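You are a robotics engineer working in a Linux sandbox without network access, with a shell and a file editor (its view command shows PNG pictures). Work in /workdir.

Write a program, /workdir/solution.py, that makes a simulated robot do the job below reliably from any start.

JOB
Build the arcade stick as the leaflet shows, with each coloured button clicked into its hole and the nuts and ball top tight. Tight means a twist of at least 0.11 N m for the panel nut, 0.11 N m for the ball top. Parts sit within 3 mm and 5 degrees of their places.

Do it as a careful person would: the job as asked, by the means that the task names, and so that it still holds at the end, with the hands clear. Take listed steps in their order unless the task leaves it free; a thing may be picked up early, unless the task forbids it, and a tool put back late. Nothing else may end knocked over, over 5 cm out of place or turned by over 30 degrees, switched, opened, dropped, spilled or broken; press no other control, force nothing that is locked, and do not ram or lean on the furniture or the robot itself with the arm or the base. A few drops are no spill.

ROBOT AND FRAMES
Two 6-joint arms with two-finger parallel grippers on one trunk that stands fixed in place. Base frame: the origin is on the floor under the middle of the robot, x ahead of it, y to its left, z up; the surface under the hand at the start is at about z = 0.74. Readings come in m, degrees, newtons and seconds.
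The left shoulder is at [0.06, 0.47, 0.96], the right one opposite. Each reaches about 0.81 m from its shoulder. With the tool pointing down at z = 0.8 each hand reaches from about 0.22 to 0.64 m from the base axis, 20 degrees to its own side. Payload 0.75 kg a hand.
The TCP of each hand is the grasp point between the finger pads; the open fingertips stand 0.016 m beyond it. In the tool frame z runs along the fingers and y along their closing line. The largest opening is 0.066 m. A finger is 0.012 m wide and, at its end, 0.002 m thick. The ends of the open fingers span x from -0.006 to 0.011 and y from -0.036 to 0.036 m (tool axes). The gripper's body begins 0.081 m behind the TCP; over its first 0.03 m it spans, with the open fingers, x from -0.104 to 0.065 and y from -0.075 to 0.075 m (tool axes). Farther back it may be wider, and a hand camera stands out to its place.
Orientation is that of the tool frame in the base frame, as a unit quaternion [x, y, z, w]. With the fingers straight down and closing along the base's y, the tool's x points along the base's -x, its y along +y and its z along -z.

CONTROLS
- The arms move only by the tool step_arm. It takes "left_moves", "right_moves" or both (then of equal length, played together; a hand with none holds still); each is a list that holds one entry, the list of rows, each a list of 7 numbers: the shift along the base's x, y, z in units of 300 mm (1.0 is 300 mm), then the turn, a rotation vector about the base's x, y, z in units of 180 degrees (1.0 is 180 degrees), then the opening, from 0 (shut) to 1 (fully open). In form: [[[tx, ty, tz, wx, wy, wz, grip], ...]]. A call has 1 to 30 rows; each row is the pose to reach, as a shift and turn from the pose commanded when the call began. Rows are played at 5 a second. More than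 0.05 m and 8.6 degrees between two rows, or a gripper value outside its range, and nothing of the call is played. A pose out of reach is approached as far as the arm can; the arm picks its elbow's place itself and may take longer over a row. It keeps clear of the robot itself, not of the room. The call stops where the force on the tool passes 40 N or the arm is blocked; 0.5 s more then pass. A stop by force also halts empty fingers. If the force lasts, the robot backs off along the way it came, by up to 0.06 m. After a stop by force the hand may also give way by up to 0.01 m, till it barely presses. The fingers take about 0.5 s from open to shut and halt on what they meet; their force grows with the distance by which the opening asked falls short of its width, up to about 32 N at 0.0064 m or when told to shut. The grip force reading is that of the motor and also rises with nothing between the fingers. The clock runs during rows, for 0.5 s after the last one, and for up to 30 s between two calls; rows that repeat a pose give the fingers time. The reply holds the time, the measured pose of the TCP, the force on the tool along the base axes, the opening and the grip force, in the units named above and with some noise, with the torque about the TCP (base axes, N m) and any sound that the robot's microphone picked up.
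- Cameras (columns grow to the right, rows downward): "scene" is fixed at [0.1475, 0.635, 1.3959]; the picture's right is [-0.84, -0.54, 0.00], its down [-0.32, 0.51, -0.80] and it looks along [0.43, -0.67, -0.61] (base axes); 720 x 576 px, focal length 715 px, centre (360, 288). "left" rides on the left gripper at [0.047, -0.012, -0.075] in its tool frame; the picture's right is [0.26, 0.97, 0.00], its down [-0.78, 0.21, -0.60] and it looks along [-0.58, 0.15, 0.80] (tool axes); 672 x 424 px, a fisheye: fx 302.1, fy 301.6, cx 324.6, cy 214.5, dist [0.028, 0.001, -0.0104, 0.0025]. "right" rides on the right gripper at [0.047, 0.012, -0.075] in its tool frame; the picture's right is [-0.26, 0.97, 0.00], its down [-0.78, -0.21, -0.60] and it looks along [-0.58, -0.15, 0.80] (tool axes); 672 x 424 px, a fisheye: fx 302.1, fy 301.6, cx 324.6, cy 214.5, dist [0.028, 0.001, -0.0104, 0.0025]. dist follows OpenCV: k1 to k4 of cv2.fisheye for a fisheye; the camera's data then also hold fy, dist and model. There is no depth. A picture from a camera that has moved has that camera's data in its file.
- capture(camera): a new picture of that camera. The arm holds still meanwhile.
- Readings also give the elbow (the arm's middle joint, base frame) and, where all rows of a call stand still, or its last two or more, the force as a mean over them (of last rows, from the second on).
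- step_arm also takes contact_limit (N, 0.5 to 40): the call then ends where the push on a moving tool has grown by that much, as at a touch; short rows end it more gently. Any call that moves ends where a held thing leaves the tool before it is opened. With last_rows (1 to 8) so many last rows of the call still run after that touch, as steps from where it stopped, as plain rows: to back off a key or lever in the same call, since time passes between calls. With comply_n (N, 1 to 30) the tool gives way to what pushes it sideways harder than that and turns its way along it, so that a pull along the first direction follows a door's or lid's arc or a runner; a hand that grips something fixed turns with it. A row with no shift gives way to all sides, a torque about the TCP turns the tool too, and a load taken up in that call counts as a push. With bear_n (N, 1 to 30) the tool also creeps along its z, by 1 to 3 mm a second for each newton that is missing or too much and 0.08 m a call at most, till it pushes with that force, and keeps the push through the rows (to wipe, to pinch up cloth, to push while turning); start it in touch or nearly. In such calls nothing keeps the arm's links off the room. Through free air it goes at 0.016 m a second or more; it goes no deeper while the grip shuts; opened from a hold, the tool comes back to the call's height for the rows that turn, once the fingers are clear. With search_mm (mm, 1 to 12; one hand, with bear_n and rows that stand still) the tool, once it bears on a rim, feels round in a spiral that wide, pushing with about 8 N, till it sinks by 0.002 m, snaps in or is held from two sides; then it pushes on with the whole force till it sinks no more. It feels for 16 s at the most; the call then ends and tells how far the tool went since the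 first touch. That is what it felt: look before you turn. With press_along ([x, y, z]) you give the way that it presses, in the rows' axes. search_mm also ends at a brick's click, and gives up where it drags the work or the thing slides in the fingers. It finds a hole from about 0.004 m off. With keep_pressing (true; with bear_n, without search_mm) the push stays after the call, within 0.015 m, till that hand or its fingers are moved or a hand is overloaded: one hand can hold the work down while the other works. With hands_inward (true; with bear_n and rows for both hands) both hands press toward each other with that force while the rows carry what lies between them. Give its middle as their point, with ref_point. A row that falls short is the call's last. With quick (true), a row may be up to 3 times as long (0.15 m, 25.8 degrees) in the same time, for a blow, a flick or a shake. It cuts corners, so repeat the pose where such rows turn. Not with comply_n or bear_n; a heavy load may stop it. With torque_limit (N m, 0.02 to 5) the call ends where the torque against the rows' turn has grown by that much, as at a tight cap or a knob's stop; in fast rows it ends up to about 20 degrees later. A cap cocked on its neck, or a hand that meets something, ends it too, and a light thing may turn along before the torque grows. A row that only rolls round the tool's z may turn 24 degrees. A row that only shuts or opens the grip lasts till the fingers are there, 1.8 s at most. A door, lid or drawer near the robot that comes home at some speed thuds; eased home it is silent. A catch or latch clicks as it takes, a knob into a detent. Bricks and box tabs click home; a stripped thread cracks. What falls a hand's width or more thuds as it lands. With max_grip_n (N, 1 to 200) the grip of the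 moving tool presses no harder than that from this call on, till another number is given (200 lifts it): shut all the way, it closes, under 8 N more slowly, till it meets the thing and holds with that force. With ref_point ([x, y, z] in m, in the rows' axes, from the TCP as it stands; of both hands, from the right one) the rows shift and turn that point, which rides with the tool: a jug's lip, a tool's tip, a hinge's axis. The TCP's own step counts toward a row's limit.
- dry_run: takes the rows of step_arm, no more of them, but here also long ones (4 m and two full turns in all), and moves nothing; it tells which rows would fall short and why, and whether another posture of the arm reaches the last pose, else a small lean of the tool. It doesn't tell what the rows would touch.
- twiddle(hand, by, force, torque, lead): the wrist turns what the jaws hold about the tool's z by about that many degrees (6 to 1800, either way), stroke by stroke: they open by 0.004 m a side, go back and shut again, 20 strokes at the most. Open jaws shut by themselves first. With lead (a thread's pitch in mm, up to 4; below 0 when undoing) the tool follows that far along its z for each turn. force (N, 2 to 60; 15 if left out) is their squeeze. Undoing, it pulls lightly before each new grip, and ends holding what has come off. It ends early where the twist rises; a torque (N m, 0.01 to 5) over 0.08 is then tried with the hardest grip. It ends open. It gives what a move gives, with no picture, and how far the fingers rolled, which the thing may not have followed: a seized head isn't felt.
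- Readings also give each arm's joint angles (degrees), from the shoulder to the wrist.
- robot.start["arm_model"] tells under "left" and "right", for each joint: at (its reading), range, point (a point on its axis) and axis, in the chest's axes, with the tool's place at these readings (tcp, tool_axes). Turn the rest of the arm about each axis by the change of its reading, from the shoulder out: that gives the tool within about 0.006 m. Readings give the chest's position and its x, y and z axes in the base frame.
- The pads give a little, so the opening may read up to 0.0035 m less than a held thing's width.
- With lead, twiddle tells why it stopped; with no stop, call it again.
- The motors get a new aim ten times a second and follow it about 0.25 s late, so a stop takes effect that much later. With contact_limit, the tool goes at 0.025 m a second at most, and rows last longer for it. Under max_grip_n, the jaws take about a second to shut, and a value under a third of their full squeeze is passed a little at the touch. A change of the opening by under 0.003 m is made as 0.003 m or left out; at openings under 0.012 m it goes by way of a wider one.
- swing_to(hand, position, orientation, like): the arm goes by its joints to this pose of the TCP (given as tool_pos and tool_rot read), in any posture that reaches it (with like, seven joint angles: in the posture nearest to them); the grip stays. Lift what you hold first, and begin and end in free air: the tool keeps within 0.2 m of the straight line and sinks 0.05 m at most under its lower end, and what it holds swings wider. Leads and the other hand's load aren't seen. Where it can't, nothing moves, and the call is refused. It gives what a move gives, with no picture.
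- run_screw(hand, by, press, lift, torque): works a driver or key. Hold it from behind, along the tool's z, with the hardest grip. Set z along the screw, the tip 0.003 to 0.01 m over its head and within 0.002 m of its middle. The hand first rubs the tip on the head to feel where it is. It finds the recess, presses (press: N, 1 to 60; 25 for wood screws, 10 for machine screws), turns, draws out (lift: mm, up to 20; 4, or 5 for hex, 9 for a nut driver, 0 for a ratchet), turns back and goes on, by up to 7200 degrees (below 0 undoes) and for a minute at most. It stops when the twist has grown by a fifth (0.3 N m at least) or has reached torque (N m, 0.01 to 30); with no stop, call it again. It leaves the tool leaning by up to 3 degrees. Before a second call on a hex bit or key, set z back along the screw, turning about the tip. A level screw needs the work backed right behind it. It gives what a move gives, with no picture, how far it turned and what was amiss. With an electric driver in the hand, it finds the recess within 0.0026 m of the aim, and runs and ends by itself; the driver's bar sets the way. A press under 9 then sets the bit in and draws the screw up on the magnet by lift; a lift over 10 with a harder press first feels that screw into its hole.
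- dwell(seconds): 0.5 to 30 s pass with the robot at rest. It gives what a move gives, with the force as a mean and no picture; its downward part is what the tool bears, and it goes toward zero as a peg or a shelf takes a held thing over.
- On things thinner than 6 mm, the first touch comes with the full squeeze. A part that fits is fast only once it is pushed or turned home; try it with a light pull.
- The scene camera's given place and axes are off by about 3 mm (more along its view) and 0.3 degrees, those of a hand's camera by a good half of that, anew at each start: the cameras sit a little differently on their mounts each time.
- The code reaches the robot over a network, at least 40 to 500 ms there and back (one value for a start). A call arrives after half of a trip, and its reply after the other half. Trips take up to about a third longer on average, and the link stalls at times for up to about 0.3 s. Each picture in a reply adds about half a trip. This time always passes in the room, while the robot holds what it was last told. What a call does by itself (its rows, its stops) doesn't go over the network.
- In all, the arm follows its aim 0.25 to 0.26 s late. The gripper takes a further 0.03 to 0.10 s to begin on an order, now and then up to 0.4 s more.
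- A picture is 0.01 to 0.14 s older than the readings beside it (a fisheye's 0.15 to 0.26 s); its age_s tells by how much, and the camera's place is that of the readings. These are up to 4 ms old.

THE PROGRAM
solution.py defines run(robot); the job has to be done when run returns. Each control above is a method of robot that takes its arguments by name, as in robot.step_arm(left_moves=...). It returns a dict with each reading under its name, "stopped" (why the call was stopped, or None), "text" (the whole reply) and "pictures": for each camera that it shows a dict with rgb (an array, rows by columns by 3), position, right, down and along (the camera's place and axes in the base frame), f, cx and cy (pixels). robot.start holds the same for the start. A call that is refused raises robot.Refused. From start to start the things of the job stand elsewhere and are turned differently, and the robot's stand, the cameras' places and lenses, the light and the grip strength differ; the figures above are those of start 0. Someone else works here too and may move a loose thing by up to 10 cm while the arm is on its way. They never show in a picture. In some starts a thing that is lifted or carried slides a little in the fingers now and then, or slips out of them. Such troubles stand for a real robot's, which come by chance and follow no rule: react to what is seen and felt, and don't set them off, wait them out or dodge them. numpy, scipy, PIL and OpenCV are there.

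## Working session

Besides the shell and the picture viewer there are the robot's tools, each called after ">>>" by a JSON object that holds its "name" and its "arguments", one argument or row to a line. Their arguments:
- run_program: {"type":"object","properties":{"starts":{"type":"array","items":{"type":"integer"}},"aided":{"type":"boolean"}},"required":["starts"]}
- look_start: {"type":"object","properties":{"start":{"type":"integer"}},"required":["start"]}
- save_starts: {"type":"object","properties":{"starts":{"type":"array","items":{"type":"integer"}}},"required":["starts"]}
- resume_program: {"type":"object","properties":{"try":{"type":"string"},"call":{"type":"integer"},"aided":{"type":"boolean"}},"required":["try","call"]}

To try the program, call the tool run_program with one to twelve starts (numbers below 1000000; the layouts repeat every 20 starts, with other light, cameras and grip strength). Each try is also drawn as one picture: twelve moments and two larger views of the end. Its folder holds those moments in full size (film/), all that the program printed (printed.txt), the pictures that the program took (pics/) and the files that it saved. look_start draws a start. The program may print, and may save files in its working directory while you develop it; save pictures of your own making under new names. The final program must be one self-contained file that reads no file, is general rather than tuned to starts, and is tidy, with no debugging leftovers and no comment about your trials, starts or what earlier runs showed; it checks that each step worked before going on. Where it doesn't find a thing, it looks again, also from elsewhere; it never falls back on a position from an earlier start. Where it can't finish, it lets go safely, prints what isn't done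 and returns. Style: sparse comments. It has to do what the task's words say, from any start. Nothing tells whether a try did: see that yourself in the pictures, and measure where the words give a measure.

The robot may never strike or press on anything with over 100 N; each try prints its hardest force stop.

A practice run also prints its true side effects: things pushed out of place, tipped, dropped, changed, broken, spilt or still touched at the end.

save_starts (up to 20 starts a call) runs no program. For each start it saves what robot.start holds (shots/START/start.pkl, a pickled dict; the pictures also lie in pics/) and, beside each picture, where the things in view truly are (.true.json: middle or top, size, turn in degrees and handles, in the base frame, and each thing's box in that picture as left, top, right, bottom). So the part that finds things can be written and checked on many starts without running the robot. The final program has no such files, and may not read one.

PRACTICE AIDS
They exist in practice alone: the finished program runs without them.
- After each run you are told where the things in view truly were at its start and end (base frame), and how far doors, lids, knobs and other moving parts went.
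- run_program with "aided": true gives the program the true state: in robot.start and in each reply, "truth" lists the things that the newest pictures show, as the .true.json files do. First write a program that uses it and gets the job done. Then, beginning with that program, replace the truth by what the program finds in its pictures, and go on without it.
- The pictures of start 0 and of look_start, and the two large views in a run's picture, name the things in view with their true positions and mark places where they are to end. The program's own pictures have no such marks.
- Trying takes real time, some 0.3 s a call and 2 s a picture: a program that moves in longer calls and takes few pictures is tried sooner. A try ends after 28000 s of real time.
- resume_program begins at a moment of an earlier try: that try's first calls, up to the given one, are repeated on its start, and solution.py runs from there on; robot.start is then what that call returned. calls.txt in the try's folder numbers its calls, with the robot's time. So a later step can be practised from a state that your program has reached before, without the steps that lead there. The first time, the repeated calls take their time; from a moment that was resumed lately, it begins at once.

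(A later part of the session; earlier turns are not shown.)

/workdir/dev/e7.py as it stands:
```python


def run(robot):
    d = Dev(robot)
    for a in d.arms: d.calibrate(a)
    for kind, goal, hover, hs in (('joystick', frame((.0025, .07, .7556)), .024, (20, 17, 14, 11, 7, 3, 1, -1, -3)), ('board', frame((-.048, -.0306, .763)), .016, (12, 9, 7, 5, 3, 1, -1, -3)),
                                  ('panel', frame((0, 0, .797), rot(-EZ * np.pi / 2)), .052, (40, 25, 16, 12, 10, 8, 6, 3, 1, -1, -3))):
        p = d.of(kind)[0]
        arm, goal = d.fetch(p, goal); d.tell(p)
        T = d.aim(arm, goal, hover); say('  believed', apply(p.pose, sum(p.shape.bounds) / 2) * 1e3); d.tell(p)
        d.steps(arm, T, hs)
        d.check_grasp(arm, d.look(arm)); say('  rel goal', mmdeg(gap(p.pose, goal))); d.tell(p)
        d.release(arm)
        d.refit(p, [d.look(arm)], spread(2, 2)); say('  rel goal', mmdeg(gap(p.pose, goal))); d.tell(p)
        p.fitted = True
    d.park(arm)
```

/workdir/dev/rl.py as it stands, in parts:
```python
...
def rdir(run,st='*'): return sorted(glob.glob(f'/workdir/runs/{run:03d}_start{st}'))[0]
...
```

```bash
cd /workdir/dev; cat > t33.py <<'E'
from t28 import *
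import re
D={}
for l in open(rdir(12)+'/out.txt'):
    if ' r ' not in l: continue
    w=l.split(); v=[[float(x) for x in g.split()] for g in re.findall(r'\[(.*?)\]',l)]; D.setdefault((w[2],int(w[3])),[]).append(v)
for (name,j),v in D.items():
    v=np.array(v); print(name,'axis',j); print('  aim',' '.join('%5.2f'%x for x in v[:,0,j]))
    for k in range(6):
        if np.ptp(v[:,1,k])>(.45 if k<3 else .12): print('  m',k,' '.join('%5.2f'%x for x in v[:,1,k]))
    for k in range(6):
        if np.ptp(v[:,2,k])>.1: print('  e',k+1,' '.join('%5.2f'%x for x in v[:,2,k]))
E
python3 t33.py
```

```text
vert axis 2
  aim -1.00 -2.00 -3.00 -4.00 -5.00 -6.00 -7.00 -8.00 -9.00 -10.00 -11.00 -12.00 -13.00 -14.00 -15.00 -16.00 -17.00 -18.00 -19.00 -20.00
  m 0  0.92  1.62  1.82  2.20  2.92  2.83  3.23  3.63  3.99  3.83  3.91  4.22  3.64  3.73  3.91  4.03  3.45  3.53  3.52  3.81
  m 1  0.51  1.10  1.20  1.30  1.72  1.62  1.61  1.80  2.17  2.28  2.28  2.38  1.81  1.80  1.99  2.00  1.61  1.70  1.79  1.79
  m 2 -1.29 -1.19 -1.30 -1.88 -2.19 -2.49 -4.48 -4.99 -6.09 -7.40 -7.68 -8.78 -10.41 -10.69 -12.08 -13.09 -14.90 -15.20 -15.68 -16.90
  m 3 -0.02  0.11  0.14  0.15  0.27  0.25  0.24  0.33  0.38  0.34  0.33  0.35  0.31  0.30  0.32  0.33  0.30  0.33  0.32  0.36
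  m 4 -0.10 -0.31 -0.31 -0.38 -0.58 -0.54 -0.48 -0.63 -0.70 -0.62 -0.61 -0.64 -0.60 -0.59 -0.62 -0.62 -0.58 -0.63 -0.61 -0.68
  m 5  0.03  0.04 -0.08 -0.03 -0.03 -0.03 -0.07 -0.11 -0.10 -0.09 -0.09 -0.10 -0.11 -0.11 -0.11 -0.11 -0.11 -0.11 -0.10 -0.11
  e 2 -0.45 -0.38 -0.35 -0.35 -0.31 -0.26 -0.43 -0.36 -0.41 -0.47 -0.44 -0.49 -0.43 -0.39 -0.45 -0.46 -0.43 -0.36 -0.35 -0.36
  e 3 -0.59 -0.47 -0.34 -0.26 -0.18 -0.12 -0.04 -0.05  0.00  0.06  0.15  0.20 -0.03  0.06  0.07  0.10 -0.12 -0.09 -0.01 -0.03
  e 5 -0.24 -0.18 -0.32 -0.34 -0.23 -0.38 -0.35 -0.23 -0.15 -0.23 -0.36 -0.34 -0.23 -0.36 -0.28 -0.29 -0.15 -0.19 -0.31 -0.19
vert axis 0
  aim  0.30  0.60  0.90  1.20  1.50  1.80  2.10  2.40  2.70  3.00  3.30  3.60  3.90  4.20  3.90  3.60  3.30  3.00  2.70  2.40  2.10
  m 0 -0.18 -0.28 -0.29 -0.29 -0.29 -0.28 -0.20 -0.10  0.01 -0.07  0.13  1.02  1.11  1.31  1.42  1.53  1.53  1.62  1.53  1.52  1.31
  m 1 -0.09 -0.09 -0.20 -0.20 -0.29 -0.29 -0.39 -0.30 -0.29 -0.38 -0.38 -0.99 -0.99 -0.92 -0.90 -0.90 -0.90 -0.90 -0.90 -1.00 -0.80
  m 2 -0.41 -0.80 -1.79 -1.89 -2.08 -2.20 -2.90 -2.90 -2.99 -3.49 -3.51 -3.59 -3.49 -3.49 -3.49 -3.51 -3.41 -3.41 -3.51 -3.59 -4.30
  m 3 -0.04 -0.06 -0.13 -0.13 -0.14 -0.15 -0.18 -0.22 -0.23 -0.32 -0.32 -0.29 -0.29 -0.25 -0.26 -0.26 -0.26 -0.26 -0.26 -0.29 -0.19
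  m 4  0.06  0.09  0.17  0.18  0.19  0.21  0.27  0.23  0.24  0.34  0.33  0.31  0.29  0.28  0.28  0.28  0.28  0.27  0.28  0.32  0.35
  m 5  0.00  0.00  0.00  0.00 -0.00 -0.00 -0.02  0.01  0.01  0.02  0.02 -0.15 -0.15 -0.16 -0.17 -0.17 -0.17 -0.17 -0.17 -0.18 -0.21
  e 1 -0.14 -0.17 -0.19 -0.21 -0.22 -0.24 -0.24 -0.28 -0.30 -0.32 -0.33 -0.23 -0.24 -0.25 -0.22 -0.20 -0.18 -0.15 -0.13 -0.11 -0.08
  e 2 -0.36 -0.35 -0.44 -0.40 -0.38 -0.36 -0.41 -0.38 -0.37 -0.42 -0.40 -0.42 -0.37 -0.34 -0.41 -0.47 -0.51 -0.56 -0.61 -0.68 -0.74
  e 3 -0.13 -0.22 -0.28 -0.36 -0.44 -0.50 -0.55 -0.61 -0.65 -0.66 -0.69 -0.68 -0.75 -0.80 -0.68 -0.57 -0.49 -0.41 -0.34 -0.24 -0.27
  e 4  0.10  0.10  0.11  0.11  0.12  0.12  0.11  0.16  0.16  0.19  0.19  0.18  0.19  0.17  0.17  0.17  0.17  0.17  0.17  0.17  0.06
  e 5 -0.17 -0.12 -0.09 -0.05 -0.01  0.01  0.05  0.09  0.10  0.03  0.06  0.10  0.13  0.18  0.12  0.07  0.04  0.01 -0.02 -0.10  0.04
  e 6  0.06  0.04  0.02 -0.00 -0.02 -0.04 -0.05 -0.09 -0.11 -0.13 -0.15 -0.20 -0.22 -0.23 -0.21 -0.19 -0.17 -0.15 -0.13 -0.11 -0.07
vert axis 1
  aim  0.30  0.60  0.90  1.20  1.50  1.80  2.10  2.40  2.70  3.00  3.30  3.60  3.90  4.20  3.90  3.60  3.30  3.00  2.70  2.40  2.10
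  m 1 -0.09 -0.20 -0.19 -0.20 -0.09  0.01  0.10  0.10  0.20  0.53  0.72  0.81  1.01  1.13  1.22  1.32  1.51  1.51  1.52  1.52  1.53
  m 2 -0.19 -0.30 -0.39 -0.39 -0.29 -0.29 -0.19 -0.19 -0.19 -0.40 -0.40 -0.40 -0.30  0.00  0.10  0.21  0.22  0.22  0.10 -0.00 -0.11
  m 5 -0.03 -0.03 -0.03 -0.03 -0.03 -0.03 -0.02 -0.03 -0.02  0.02  0.03  0.03  0.08  0.10  0.11  0.11  0.11  0.11  0.11  0.12  0.12
  e 1 -0.02  0.01  0.03  0.07  0.09  0.12  0.14  0.18  0.20  0.18  0.19  0.22  0.22  0.23  0.20  0.16  0.12  0.09  0.06  0.03 -0.00
  e 2 -0.73 -0.68 -0.65 -0.63 -0.61 -0.59 -0.55 -0.53 -0.50 -0.52 -0.50 -0.48 -0.45 -0.42 -0.45 -0.51 -0.56 -0.59 -0.64 -0.68 -0.70
  e 3 -0.34 -0.45 -0.51 -0.55 -0.56 -0.59 -0.64 -0.68 -0.72 -0.74 -0.77 -0.81 -0.84 -0.83 -0.76 -0.62 -0.54 -0.49 -0.42 -0.38 -0.37
  e 5  0.06  0.11  0.13  0.16  0.14  0.18  0.20  0.22  0.25  0.22  0.25  0.28  0.31  0.22  0.21  0.10  0.10  0.07  0.04  0.02  0.06
  e 6 -0.02  0.01  0.04  0.07  0.10  0.13  0.15  0.19  0.21  0.23  0.25  0.28  0.34  0.36  0.33  0.30  0.27  0.24  0.20  0.17  0.14
vert axis 5
  aim  0.10  0.20  0.30  0.40  0.50  0.60  0.70  0.80  0.90  1.00  1.10  1.20  1.30  1.40  1.30  1.20  1.10  1.00  0.90  0.80  0.70
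  m 1  0.00 -0.02 -0.11 -0.11  0.09 -0.11 -0.21 -0.21 -0.22 -0.73 -0.72 -0.72 -0.52 -0.41 -0.41 -0.41 -0.41 -0.41 -0.41 -0.31 -0.12
  m 3 -0.01  0.01 -0.01 -0.01  0.07  0.08  0.08  0.08  0.08 -0.06 -0.07 -0.07 -0.03  0.01  0.02  0.02  0.02  0.01  0.01  0.01  0.08
  m 4  0.02  0.02  0.04  0.04  0.10  0.11  0.10  0.10  0.12  0.12  0.11  0.11  0.15  0.18  0.16  0.16  0.16  0.17  0.18  0.18  0.24
  m 5  0.00 -0.01 -0.01 -0.01  0.34  0.42  0.42  0.42  0.41  0.50  0.55  0.76  0.97  0.94  0.94  0.94  0.94  0.94  0.94  0.95  0.77
  e 4  0.01 -0.01 -0.01 -0.01 -0.11 -0.12 -0.11 -0.11 -0.13  0.00  0.02  0.02 -0.03 -0.08 -0.08 -0.08 -0.08 -0.08 -0.08 -0.09 -0.19
  e 5  0.06  0.07  0.07  0.07  0.08  0.08  0.08  0.08  0.07 -0.00 -0.00 -0.00 -0.01 -0.04 -0.04 -0.04 -0.04 -0.03 -0.04 -0.04 -0.06
  e 6  0.04 -0.05 -0.15 -0.25  0.04  0.06 -0.04 -0.14 -0.23 -0.28 -0.35 -0.24 -0.13 -0.21 -0.11 -0.01  0.09  0.19  0.29  0.38  0.36
vert axis 4
  aim  0.10  0.20  0.30  0.40  0.50  0.60  0.70  0.80  0.90  1.00  1.10  1.20  1.30  1.40  1.30  1.20  1.10  1.00  0.90  0.80  0.70
  m 0  0.01  0.10  0.11  0.11  0.01 -1.76 -1.59 -1.50 -1.29 -1.11 -0.59 -0.40 -0.29 -0.16 -0.16 -0.08 -0.08  0.11  0.11  1.50  1.30
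  m 1  0.01  0.00  0.09 -0.00 -0.00 -0.47 -0.40 -0.30 -0.29 -0.11  0.40  0.21  0.19  0.21  0.21  0.20  0.20  0.10  0.10 -0.10 -0.12
  m 2  0.12  0.12  0.09  0.09 -0.00  0.10  0.21  0.31  0.41  0.51  1.93  1.93  1.93  1.82  1.82  1.72  1.72  1.72  1.72  0.51  0.31
  m 3  0.00  0.01 -0.01 -0.01 -0.02 -0.14 -0.13 -0.11 -0.11 -0.09 -0.12 -0.07 -0.02 -0.04 -0.04 -0.03 -0.03 -0.03 -0.03 -0.05 -0.10
  m 4  0.01 -0.00  0.01  0.02  0.03  0.58  0.58  0.56  0.55  0.52  0.88  0.91  0.91  0.94  0.94  0.95  0.95  0.93  0.93  0.41  0.39
  m 5 -0.00 -0.01 -0.04 -0.04 -0.04 -0.11 -0.05 -0.05 -0.05 -0.05  0.04 -0.05 -0.08 -0.09 -0.09 -0.10 -0.10 -0.11 -0.11 -0.15 -0.11
  e 1  0.04  0.02 -0.01 -0.03 -0.06 -0.07 -0.08 -0.11 -0.12 -0.15 -0.11 -0.08 -0.08 -0.10 -0.07 -0.04 -0.01  0.03  0.05  0.06  0.05
  e 2 -0.70 -0.65 -0.62 -0.57 -0.52 -0.48 -0.45 -0.39 -0.36 -0.31 -0.48 -0.43 -0.38 -0.38 -0.43 -0.51 -0.56 -0.62 -0.68 -0.74 -0.79
  e 3 -0.43 -0.50 -0.56 -0.66 -0.76 -0.82 -0.85 -0.92 -0.95 -1.01 -0.43 -0.51 -0.60 -0.63 -0.54 -0.43 -0.34 -0.23 -0.14 -0.27 -0.24
  e 4 -0.14 -0.08 -0.01  0.05  0.11 -0.05 -0.01  0.05  0.12  0.17  0.05  0.04  0.06  0.12  0.06 -0.01 -0.07 -0.12 -0.18  0.09  0.08
  e 5  0.03  0.16  0.25  0.37  0.49  0.07  0.15  0.28  0.37  0.51 -0.14 -0.02  0.12  0.20  0.08 -0.04 -0.16 -0.28 -0.40  0.14  0.05
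  e 6  0.31  0.27  0.18  0.14  0.09  0.08  0.10  0.06  0.02 -0.03  0.14  0.08  0.05  0.01  0.05  0.10  0.15  0.20  0.24  0.11  0.13
vert axis 3
  aim  0.10  0.20  0.30  0.40  0.50  0.60  0.70  0.80  0.90  1.00  1.10  1.20  1.30  1.40  1.30  1.20  1.10  1.00  0.90  0.80  0.70
  m 0 -0.22 -0.31 -0.47 -0.48 -0.48 -1.11 -1.11 -1.22 -1.31 -1.40 -1.49 -0.99 -1.08 -1.17 -1.37 -1.47 -1.49 -1.89 -1.89 -1.89 -1.77
  m 1  0.12  0.12 -0.18 -0.18 -0.18  0.61  0.52  0.70  0.60  0.51  0.42  1.11  1.02  0.93  0.83  0.73  0.62 -0.67 -0.67 -0.67 -0.66
  m 2 -0.10 -0.20 -0.11 -0.21 -0.21 -0.40 -0.50 -2.40 -2.50 -2.60 -2.60 -2.42 -2.51 -2.52 -2.82 -2.80 -2.90 -2.99 -2.90 -2.80 -2.70
  m 3  0.03  0.02  0.02  0.02  0.02  0.52  0.51  0.65  0.64  0.62  0.61  1.17  1.15  1.14  1.15  1.14  1.14  0.84  0.85  0.85  0.85
  m 4  0.06  0.08  0.13  0.13  0.13  0.47  0.48  0.31  0.33  0.35  0.37  0.37  0.39  0.41  0.40  0.40  0.39  0.55  0.54  0.54  0.54
  e 1  0.01 -0.03 -0.03 -0.07 -0.10 -0.01 -0.03 -0.08 -0.11 -0.15 -0.18 -0.06 -0.09 -0.12 -0.09 -0.05 -0.01  0.06  0.10  0.13  0.18
  e 2 -0.83 -0.87 -0.87 -0.92 -0.95 -0.99 -1.03 -1.08 -1.11 -1.15 -1.17 -1.15 -1.18 -1.21 -1.15 -1.09 -1.05 -1.02 -0.98 -0.93 -0.91
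  e 3 -0.18 -0.13 -0.12 -0.06  0.00  0.02  0.07 -0.24 -0.20 -0.16 -0.12 -0.13 -0.09 -0.05 -0.20 -0.30 -0.40 -0.47 -0.53 -0.58 -0.60
  e 4  0.11  0.20  0.26  0.35  0.44 -0.12 -0.02  0.04  0.13  0.22  0.31 -0.10 -0.01  0.09 -0.01 -0.10 -0.19 -0.09 -0.18 -0.27 -0.36
  e 5 -0.05 -0.13 -0.24 -0.31 -0.39 -0.44 -0.51  0.01 -0.07 -0.16 -0.25 -0.02 -0.11 -0.20 -0.03  0.06  0.17 -0.03  0.05  0.12  0.16
  e 6  0.07 -0.00 -0.09 -0.17 -0.24  0.12  0.05  0.05 -0.02 -0.09 -0.16  0.09  0.01 -0.06  0.02  0.09  0.16  0.22  0.30  0.37  0.44
lean axis 2
  aim -1.00 -2.00 -3.00 -4.00 -5.00 -6.00 -7.00 -8.00 -9.00 -10.00 -11.00 -12.00 -13.00 -14.00 -15.00 -16.00 -17.00 -18.00 -19.00 -20.00
  m 0  1.03  1.33  1.48  1.89  2.40  2.52  2.83  2.91  2.34  2.53  2.40  2.61  2.64  2.91  2.69  2.70  3.06  2.89  2.53  2.73
  m 1  0.93  1.13  1.28  1.50  2.00  2.02  2.13  2.12  1.65  1.73  1.71  1.82  1.84  2.02  1.70  1.71  1.98  1.61  1.22  1.42
  m 2  0.79  0.79 -0.59 -1.20 -1.21 -1.60 -2.51 -3.61 -5.91 -6.20 -7.40 -7.59 -7.91 -9.41 -12.09 -12.30 -12.51 -14.20 -15.60 -15.70
  m 3  0.23  0.29  0.26  0.32  0.45  0.46  0.49  0.49  0.40  0.44  0.38  0.42  0.42  0.45  0.43  0.42  0.52  0.49  0.39  0.44
  m 4 -0.27 -0.35 -0.31 -0.39 -0.53 -0.56 -0.60 -0.59 -0.49 -0.56 -0.46 -0.52 -0.52 -0.56 -0.54 -0.53 -0.64 -0.62 -0.49 -0.56
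  e 2 -0.48 -0.46 -0.58 -0.60 -0.60 -0.58 -0.62 -0.65 -0.62 -0.58 -0.65 -0.62 -0.59 -0.67 -0.68 -0.66 -0.62 -0.59 -0.60 -0.56
  e 3 -0.54 -0.42 -0.26 -0.16 -0.03  0.04  0.12  0.16 -0.10 -0.06  0.06  0.14  0.22  0.26 -0.04  0.07  0.12 -0.06 -0.08  0.01
  e 5 -0.42 -0.46 -0.55 -0.53 -0.47 -0.53 -0.52 -0.55 -0.44 -0.45 -0.60 -0.65 -0.75 -0.66 -0.38 -0.53 -0.47 -0.36 -0.49 -0.53
lean axis 0
  aim  0.30  0.60  0.90  1.20  1.50  1.80  2.10  2.40  2.70  3.00  3.30  3.60  3.90  4.20  3.90  3.60  3.30  3.00  2.70  2.40  2.10
  m 0 -0.11 -0.01 -0.01 -0.22 -0.13 -0.05  0.67  0.85  1.18  1.29  1.49  1.68  1.81  1.89  2.01  2.10  2.20  2.38  2.28  2.27  2.28
  m 1 -0.10  0.09 -0.01 -0.22 -0.23 -0.14 -1.02 -0.94 -0.61 -0.60 -0.50 -0.31 -0.29 -0.20 -0.19 -0.19 -0.19 -0.11 -0.10 -0.21 -0.40
  m 2 -0.40 -0.51 -0.80 -3.20 -3.20 -3.20 -4.00 -4.00 -3.92 -3.71 -3.71 -3.89 -3.81 -3.81 -3.81 -3.80 -3.92 -3.91 -4.11 -4.31 -4.51
  m 3 -0.03 -0.01 -0.03 -0.18 -0.17 -0.16 -0.23 -0.21 -0.23 -0.21 -0.20 -0.24 -0.24 -0.23 -0.23 -0.23 -0.23 -0.20 -0.22 -0.23 -0.26
  m 4  0.05  0.03  0.05  0.20  0.19  0.17  0.23  0.20  0.20  0.17  0.15  0.20  0.20  0.18  0.18  0.17  0.17  0.14  0.16  0.19  0.21
  e 1 -0.00 -0.03 -0.05 -0.07 -0.08 -0.10 -0.02 -0.03 -0.05 -0.07 -0.08 -0.11 -0.12 -0.14 -0.12 -0.09 -0.06 -0.04 -0.02  0.01  0.04
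  e 2 -0.53 -0.51 -0.48 -0.64 -0.59 -0.54 -0.58 -0.54 -0.61 -0.54 -0.52 -0.59 -0.56 -0.51 -0.60 -0.67 -0.75 -0.83 -0.91 -0.98 -1.04
  e 3 -0.12 -0.18 -0.30 -0.41 -0.51 -0.60 -0.66 -0.74 -0.58 -0.69 -0.73 -0.62 -0.66 -0.76 -0.59 -0.46 -0.32 -0.18 -0.07  0.04  0.13
  e 4 -0.19 -0.18 -0.17 -0.15 -0.14 -0.13 -0.14 -0.13 -0.13 -0.11 -0.10 -0.09 -0.07 -0.06 -0.07 -0.08 -0.09 -0.10 -0.11 -0.13 -0.14
  e 5 -0.49 -0.43 -0.37 -0.31 -0.25 -0.18 -0.17 -0.09 -0.19 -0.12 -0.08 -0.18 -0.18 -0.11 -0.19 -0.24 -0.29 -0.32 -0.37 -0.44 -0.50
  e 6  0.17  0.14  0.12  0.09  0.07  0.05  0.12  0.10  0.14  0.12  0.09  0.07  0.05  0.02  0.05  0.07  0.10  0.13  0.15  0.18  0.21
lean axis 1
  aim  0.30  0.60  0.90  1.20  1.50  1.80  2.10  2.40  2.70  3.00  3.30  3.60  3.90  4.20  3.90  3.60  3.30  3.00  2.70  2.40  2.10
  m 0 -0.01 -0.01 -0.10 -0.01  0.01 -0.01 -0.01 -0.11 -0.71 -0.51 -0.02  0.11  0.10  0.09  0.09  0.10  0.10  0.10  0.09  0.18  0.18
  m 1 -0.00 -0.00 -0.09 -0.10 -0.09 -0.01 -0.01  0.09  0.57  0.78  1.06  2.20  2.29  2.38  2.37  2.48  2.48  2.48  2.48  2.27  2.18
  m 2 -0.20 -0.39 -0.49 -0.59 -0.70 -0.80 -0.90 -1.00 -0.70 -0.20  0.21  0.51  0.51  0.51  0.41  0.41  0.31  0.21  0.02 -0.09 -0.29
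  m 3  0.04  0.03  0.01  0.01  0.00 -0.03 -0.03 -0.04 -0.03  0.01  0.04  0.11  0.12  0.11  0.10  0.08  0.07  0.07  0.06  0.05  0.03
  m 4  0.05  0.05  0.07  0.07  0.08  0.05  0.05  0.06  0.11  0.07  0.01 -0.01 -0.02 -0.04 -0.04 -0.01 -0.01 -0.00  0.01  0.03  0.04
  e 1  0.08  0.10  0.13  0.15  0.18  0.18  0.20  0.21  0.17  0.19  0.22  0.17  0.19  0.20  0.18  0.15  0.13  0.10  0.08  0.08  0.06
  e 2 -1.01 -0.97 -0.91 -0.88 -0.84 -0.81 -0.76 -0.71 -0.63 -0.58 -0.60 -0.71 -0.66 -0.61 -0.68 -0.79 -0.85 -0.92 -0.99 -1.05 -1.12
  e 3  0.02 -0.08 -0.20 -0.30 -0.38 -0.47 -0.57 -0.67 -0.75 -0.77 -0.68 -0.43 -0.52 -0.61 -0.51 -0.29 -0.19 -0.08  0.02  0.13  0.22
  e 5 -0.44 -0.39 -0.35 -0.29 -0.25 -0.20 -0.15 -0.10 -0.13 -0.11 -0.12 -0.20 -0.14 -0.09 -0.13 -0.28 -0.32 -0.37 -0.41 -0.48 -0.53
  e 6  0.25  0.28  0.31  0.34  0.36  0.37  0.40  0.43  0.37  0.39  0.42  0.36  0.38  0.41  0.38  0.35  0.33  0.30  0.27  0.25  0.22
lean axis 5
  aim  0.10  0.20  0.30  0.40  0.50  0.60  0.70  0.80  0.90  1.00  1.10  1.20  1.30  1.40  1.30  1.20  1.10  1.00  0.90  0.80  0.70
  m 0 -0.12 -0.22 -0.20 -0.49 -0.58 -0.60 -0.69 -0.68 -0.78 -0.56 -0.68 -0.77 -0.77 -1.19 -1.19 -1.21 -1.20 -1.20 -1.67 -1.58 -1.49
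  m 1 -0.02  0.08  0.09  0.10 -0.19 -0.31 -0.39 -0.49 -0.48 -0.86 -0.88 -0.97 -0.97  0.41  0.31  0.29  0.20  0.21 -0.86 -0.87 -0.78
  m 2 -0.20 -0.39 -0.50 -0.91 -2.51 -2.71 -2.81 -2.91 -3.01 -3.11 -3.21 -3.31 -3.41 -3.30 -3.40 -3.51 -3.51 -3.60 -2.11 -2.01 -1.91
  m 3 -0.00 -0.01  0.01 -0.02 -0.12 -0.13 -0.15 -0.16 -0.17 -0.27 -0.27 -0.29 -0.29  0.01  0.00 -0.02 -0.03 -0.01 -0.30 -0.29 -0.27
  m 4  0.01  0.02 -0.00 -0.01 -0.15 -0.14 -0.12 -0.11 -0.10 -0.17 -0.15 -0.13 -0.12 -0.14 -0.13 -0.12 -0.11 -0.10  0.25  0.24  0.22
  m 5  0.00  0.01  0.01  0.12  0.47  0.46  0.46  0.46  0.46  0.70  0.69  0.69  0.69  1.20  1.19  1.19  1.18  1.18  0.86  0.86  0.86
  e 1  0.04  0.01 -0.00 -0.03 -0.04 -0.04 -0.06 -0.07 -0.09 -0.07 -0.08 -0.10 -0.11 -0.12 -0.10 -0.09 -0.06 -0.04 -0.02  0.00  0.02
  e 3  0.16  0.16  0.12  0.01 -0.32 -0.37 -0.40 -0.41 -0.42 -0.45 -0.49 -0.52 -0.52 -0.57 -0.57 -0.56 -0.57 -0.57 -0.21 -0.20 -0.18
  e 4 -0.15 -0.09 -0.03  0.02  0.09  0.15  0.21  0.27  0.33  0.39  0.44  0.50  0.56  0.12  0.06  0.01 -0.04 -0.13 -0.05 -0.11 -0.17
  e 5 -0.49 -0.48 -0.42 -0.34  0.02  0.06  0.05  0.04  0.04  0.05  0.07  0.06  0.06  0.32  0.31  0.29  0.28  0.29 -0.55 -0.55 -0.53
  e 6  0.08 -0.06 -0.20 -0.25  0.01 -0.13 -0.27 -0.41 -0.55 -0.39 -0.53 -0.67 -0.81 -0.27 -0.13 -0.00  0.14  0.29  0.05  0.19  0.33
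lean axis 4
  aim  0.10  0.20  0.30  0.40  0.50  0.60  0.70  0.80  0.90  1.00  1.10  1.20  1.30  1.40  1.30  1.20  1.10  1.00  0.90  0.80  0.70
  m 0  0.02  0.12  0.18  0.18  0.30  0.02  0.03  0.01 -0.48 -0.39 -0.30 -0.28 -0.88 -0.99 -0.86 -0.77 -0.43  0.98  0.88  0.79  0.51
  m 1  0.02  0.02  0.09  0.09  0.10  0.20  0.41  0.39 -0.00 -0.01  0.08  0.10 -0.11 -0.21 -0.09 -0.09  0.15  0.87  0.77  0.68  0.70
  m 2  0.10  0.20  0.21  0.31  0.31  0.30  0.39  0.40  1.10  1.20  1.30  1.30  1.10  2.11  2.10  2.19  3.39  3.01  2.80  2.61  2.41
  m 3 -0.01  0.00  0.00  0.00 -0.00  0.32  0.34  0.32  0.12  0.13  0.15  0.14  0.37  0.29  0.29  0.30  0.33  0.56  0.52  0.50  0.47
  m 4  0.01 -0.01 -0.00 -0.01 -0.00  0.33  0.30  0.32  0.55  0.54  0.51  0.53  0.99  1.08  1.07  1.06  1.01  0.59  0.61  0.64  0.68
  e 1 -0.01 -0.02 -0.04 -0.07 -0.08  0.01 -0.02 -0.05 -0.07 -0.08 -0.11 -0.13 -0.02 -0.04 -0.02  0.01  0.04  0.06  0.08  0.11  0.11
  e 2 -1.01 -0.95 -0.92 -0.85 -0.82 -0.75 -0.70 -0.66 -0.62 -0.56 -0.51 -0.46 -0.41 -0.34 -0.45 -0.51 -0.57 -0.70 -0.77 -0.83 -0.89
  e 3 -0.26 -0.38 -0.45 -0.59 -0.66 -0.82 -0.92 -1.01 -0.88 -1.01 -1.12 -1.21 -1.34 -1.25 -1.03 -0.88 -0.53 -0.47 -0.34 -0.23 -0.13
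  e 4 -0.09 -0.00  0.09  0.17  0.26 -0.21 -0.12 -0.03  0.05  0.13  0.21  0.30 -0.22 -0.14 -0.22 -0.30 -0.37 -0.34 -0.43 -0.51 -0.60
  e 5 -0.43 -0.28 -0.17 -0.02  0.09  0.21  0.37  0.47  0.08  0.23  0.39  0.51  0.46  0.26  0.07 -0.07 -0.38  0.08 -0.10 -0.25 -0.42
  e 6  0.29  0.25  0.21  0.17  0.13  0.29  0.24  0.21  0.17  0.13  0.09  0.06  0.30  0.26  0.30  0.33  0.37  0.41  0.48  0.52  0.55
lean axis 3
  aim  0.10  0.20  0.30  0.40  0.50  0.60  0.70  0.80  0.90  1.00  1.10  1.20  1.30  1.40  1.30  1.20  1.10  1.00  0.90  0.80  0.70
  m 0  0.02  0.61  0.51  0.68  0.57  0.48 -0.47 -0.47 -0.47 -0.47 -0.49 -0.61 -0.60 -1.58 -1.50 -1.49 -1.40 -0.60 -0.60 -0.52 -0.40
  m 1 -0.08  0.30  0.30  0.19  0.08 -0.01  0.02  0.02 -0.07 -0.07 -0.09  0.49  0.39  0.00 -0.39 -0.39 -0.40 -1.29 -1.29 -1.31 -1.40
  m 2 -0.22 -0.21 -0.51 -0.61 -0.81 -1.01 -4.61 -4.61 -4.61 -4.61 -4.61 -4.39 -4.49 -7.61 -7.81 -7.61 -7.51 -7.61 -7.51 -7.40 -4.80
  m 3 -0.02  0.11  0.13  0.07  0.05  0.03  0.25  0.25  0.24  0.24  0.25  0.46  0.46  0.57  0.59  0.59  0.60  0.34  0.35  0.36  0.15
  m 4  0.02 -0.13 -0.14 -0.19 -0.18 -0.15 -0.03 -0.03 -0.02 -0.02 -0.03  0.02  0.04  0.23  0.28  0.28  0.26  0.03  0.02  0.00  0.03
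  m 5 -0.00 -0.04 -0.04 -0.01 -0.01 -0.01 -0.02 -0.02 -0.03 -0.03 -0.03  0.02  0.01 -0.04 -0.08 -0.08 -0.08 -0.03 -0.03 -0.03  0.05
  e 1  0.09  0.08  0.05  0.02 -0.00 -0.03 -0.04 -0.07 -0.08 -0.11 -0.13 -0.14 -0.15 -0.15 -0.08 -0.06 -0.03  0.01  0.04  0.07  0.07
  e 2 -0.96 -1.05 -1.09 -1.16 -1.20 -1.25 -1.29 -1.34 -1.39 -1.44 -1.47 -1.51 -1.56 -1.59 -1.52 -1.45 -1.40 -1.35 -1.29 -1.22 -1.14
  e 3  0.00  0.13  0.15  0.29  0.35  0.45 -0.18 -0.06  0.04  0.16  0.24  0.34  0.44 -0.08 -0.26 -0.38 -0.49 -0.61 -0.72 -0.85 -0.47
  e 4 -0.50 -0.39 -0.30 -0.13 -0.03  0.07 -0.12 -0.02  0.08  0.18  0.28  0.13  0.22  0.07 -0.09 -0.19 -0.29 -0.02 -0.12 -0.22 -0.18
  e 5 -0.57 -0.48 -0.52 -0.65 -0.76 -0.90 -0.25 -0.38 -0.52 -0.65 -0.74 -0.77 -0.90 -0.49 -0.34 -0.21 -0.08  0.06  0.19  0.34 -0.22
  e 6  0.50  0.43  0.38  0.34  0.29  0.24  0.28  0.22  0.17  0.12  0.07  0.14  0.09  0.10  0.18  0.23  0.29  0.33  0.38  0.43  0.50
```

```bash
cd /workdir/dev; ls -la . src; wc -l src/*.py common.py harness.py e7.py rl.py; cat mk.sh
```

```text
.:
total 816
drwxr-xr-x 4 agent agent   4096 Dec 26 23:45 .
drwxr-xr-x 9 agent agent   4096 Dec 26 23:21 ..
-rw-r--r-- 1 agent agent 380890 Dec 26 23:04 D6.pkl
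-rw-r--r-- 1 agent agent   1316 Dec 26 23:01 ba.py
-rw-r--r-- 1 agent agent   3013 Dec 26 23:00 cam.py
-rw-r--r-- 1 agent agent   4647 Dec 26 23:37 common.py
-rw-r--r-- 1 agent agent    872 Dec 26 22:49 e1.py
-rw-r--r-- 1 agent agent    602 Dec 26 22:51 e2.py
-rw-r--r-- 1 agent agent   1583 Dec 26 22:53 e3.py
-rw-r--r-- 1 agent agent   1648 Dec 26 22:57 e4.py
-rw-r--r-- 1 agent agent   2892 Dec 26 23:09 e5.py
-rw-r--r-- 1 agent agent   1678 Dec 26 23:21 e6.py
-rw-r--r-- 1 agent agent    880 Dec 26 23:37 e7.py
-rw-r--r-- 1 agent agent    647 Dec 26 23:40 e8.py
-rw-r--r-- 1 agent agent    803 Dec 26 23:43 e9.py
-rw-r--r-- 1 agent agent   3161 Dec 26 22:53 explib.py
-rw-r--r-- 1 agent agent   1137 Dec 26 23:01 g.pkl
-rw-r--r-- 1 agent agent   1107 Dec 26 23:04 g2.pkl
-rw-r--r-- 1 agent agent   1087 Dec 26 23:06 g3_1.0.pkl
-rw-r--r-- 1 agent agent   1087 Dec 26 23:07 g3_2.0.pkl
-rw-r--r-- 1 agent agent   1087 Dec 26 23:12 g4.pkl
-rw-r--r-- 1 agent agent   1387 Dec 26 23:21 harness.py
-rw-r--r-- 1 agent agent   1183 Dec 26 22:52 kin.py
-rw-r--r-- 1 agent agent  45582 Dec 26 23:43 lib.py
-rwxr-xr-x 1 agent agent    152 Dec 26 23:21 mk.sh
-rw-r--r-- 1 agent agent    805 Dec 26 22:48 mont.py
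-rw-r--r-- 1 agent agent   2650 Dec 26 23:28 pfit.py
-rw-r--r-- 1 agent agent    783 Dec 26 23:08 plt.py
-rw-r--r-- 1 agent agent  53164 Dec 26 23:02 poses6.pkl
-rw-r--r-- 1 agent agent  64658 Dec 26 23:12 poses6b.pkl
-rw-r--r-- 1 agent agent   2167 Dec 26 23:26 rl.py
-rw-r--r-- 1 agent agent   1038 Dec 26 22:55 show.py
drwxr-xr-x 2 agent agent   4096 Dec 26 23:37 src
drwxr-xr-x 2 agent agent   4096 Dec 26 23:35 src_v0
-rw-r--r-- 1 agent agent    942 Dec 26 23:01 t1.py
-rw-r--r-- 1 agent agent   1138 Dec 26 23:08 t10.py
-rw-r--r-- 1 agent agent   4391 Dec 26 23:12 t11.py
-rw-r--r-- 1 agent agent   2537 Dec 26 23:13 t12.py
-rw-r--r-- 1 agent agent   1852 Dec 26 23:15 t13.py
-rw-r--r-- 1 agent agent    927 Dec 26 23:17 t14.py
-rw-r--r-- 1 agent agent   2009 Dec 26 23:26 t15.py
-rw-r--r-- 1 agent agent    756 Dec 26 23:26 t16.py
-rw-r--r-- 1 agent agent   1342 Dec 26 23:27 t17.py
-rw-r--r-- 1 agent agent    996 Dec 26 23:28 t18.py
-rw-r--r-- 1 agent agent    601 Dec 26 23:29 t19.py
-rw-r--r-- 1 agent agent    855 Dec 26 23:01 t2.py
-rw-r--r-- 1 agent agent   1270 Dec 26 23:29 t20.py
-rw-r--r-- 1 agent agent    273 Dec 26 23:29 t21.py
-rw-r--r-- 1 agent agent    990 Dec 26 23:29 t22.py
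-rw-r--r-- 1 agent agent    522 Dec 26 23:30 t23.py
-rw-r--r-- 1 agent agent   1162 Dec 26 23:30 t24.py
-rw-r--r-- 1 agent agent   1177 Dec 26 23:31 t25.py
-rw-r--r-- 1 agent agent    783 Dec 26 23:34 t26.py
-rw-r--r-- 1 agent agent   1635 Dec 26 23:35 t27.py
-rw-r--r-- 1 agent agent   1414 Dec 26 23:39 t28.py
-rw-r--r-- 1 agent agent    481 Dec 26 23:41 t29.py
-rw-r--r-- 1 agent agent    724 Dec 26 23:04 t3.py
-rw-r--r-- 1 agent agent   1655 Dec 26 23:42 t30.py
-rw-r--r-- 1 agent agent    418 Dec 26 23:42 t31.py
-rw-r--r-- 1 agent agent    895 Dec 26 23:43 t32.py
-rw-r--r-- 1 agent agent    593 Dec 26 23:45 t33.py
-rw-r--r-- 1 agent agent   1103 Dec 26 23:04 t4.py
-rw-r--r-- 1 agent agent   2321 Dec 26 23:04 t5.py
-rw-r--r-- 1 agent agent   1961 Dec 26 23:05 t6.py
-rw-r--r-- 1 agent agent   2908 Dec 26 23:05 t7.py
-rw-r--r-- 1 agent agent    716 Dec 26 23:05 t8.py
-rw-r--r-- 1 agent agent   2129 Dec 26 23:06 t9.py
-rw-r--r-- 1 agent agent   9507 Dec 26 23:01 trk.py
-rw-r--r-- 1 agent agent    974 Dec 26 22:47 truth.py
-rw-r--r-- 1 agent agent   1170 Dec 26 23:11 zoom.py

src:
total 68
drwxr-xr-x 2 agent agent  4096 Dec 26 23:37 .
drwxr-xr-x 4 agent agent  4096 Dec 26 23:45 ..
-rw-r--r-- 1 agent agent 16777 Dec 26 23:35 a_geom.py
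-rw-r--r-- 1 agent agent 14371 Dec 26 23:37 b_arm.py
-rw-r--r-- 1 agent agent  4752 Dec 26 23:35 c_kit.py
-rw-r--r-- 1 agent agent  5027 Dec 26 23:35 d_plan.py
-rw-r--r-- 1 agent agent  4655 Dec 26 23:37 f_cell.py
  394 src/a_geom.py
  279 src/b_arm.py
  132 src/c_kit.py
   99 src/d_plan.py
  101 src/f_cell.py
   81 common.py
   26 harness.py
   16 e7.py
   34 rl.py
 1162 total
#!/bin/bash
cd /workdir/dev; cat src/[a-x]_*.py > lib.py; cat lib.py harness.py "$@" > /workdir/solution.py; python3 -m py_compile /workdir/solution.py
```

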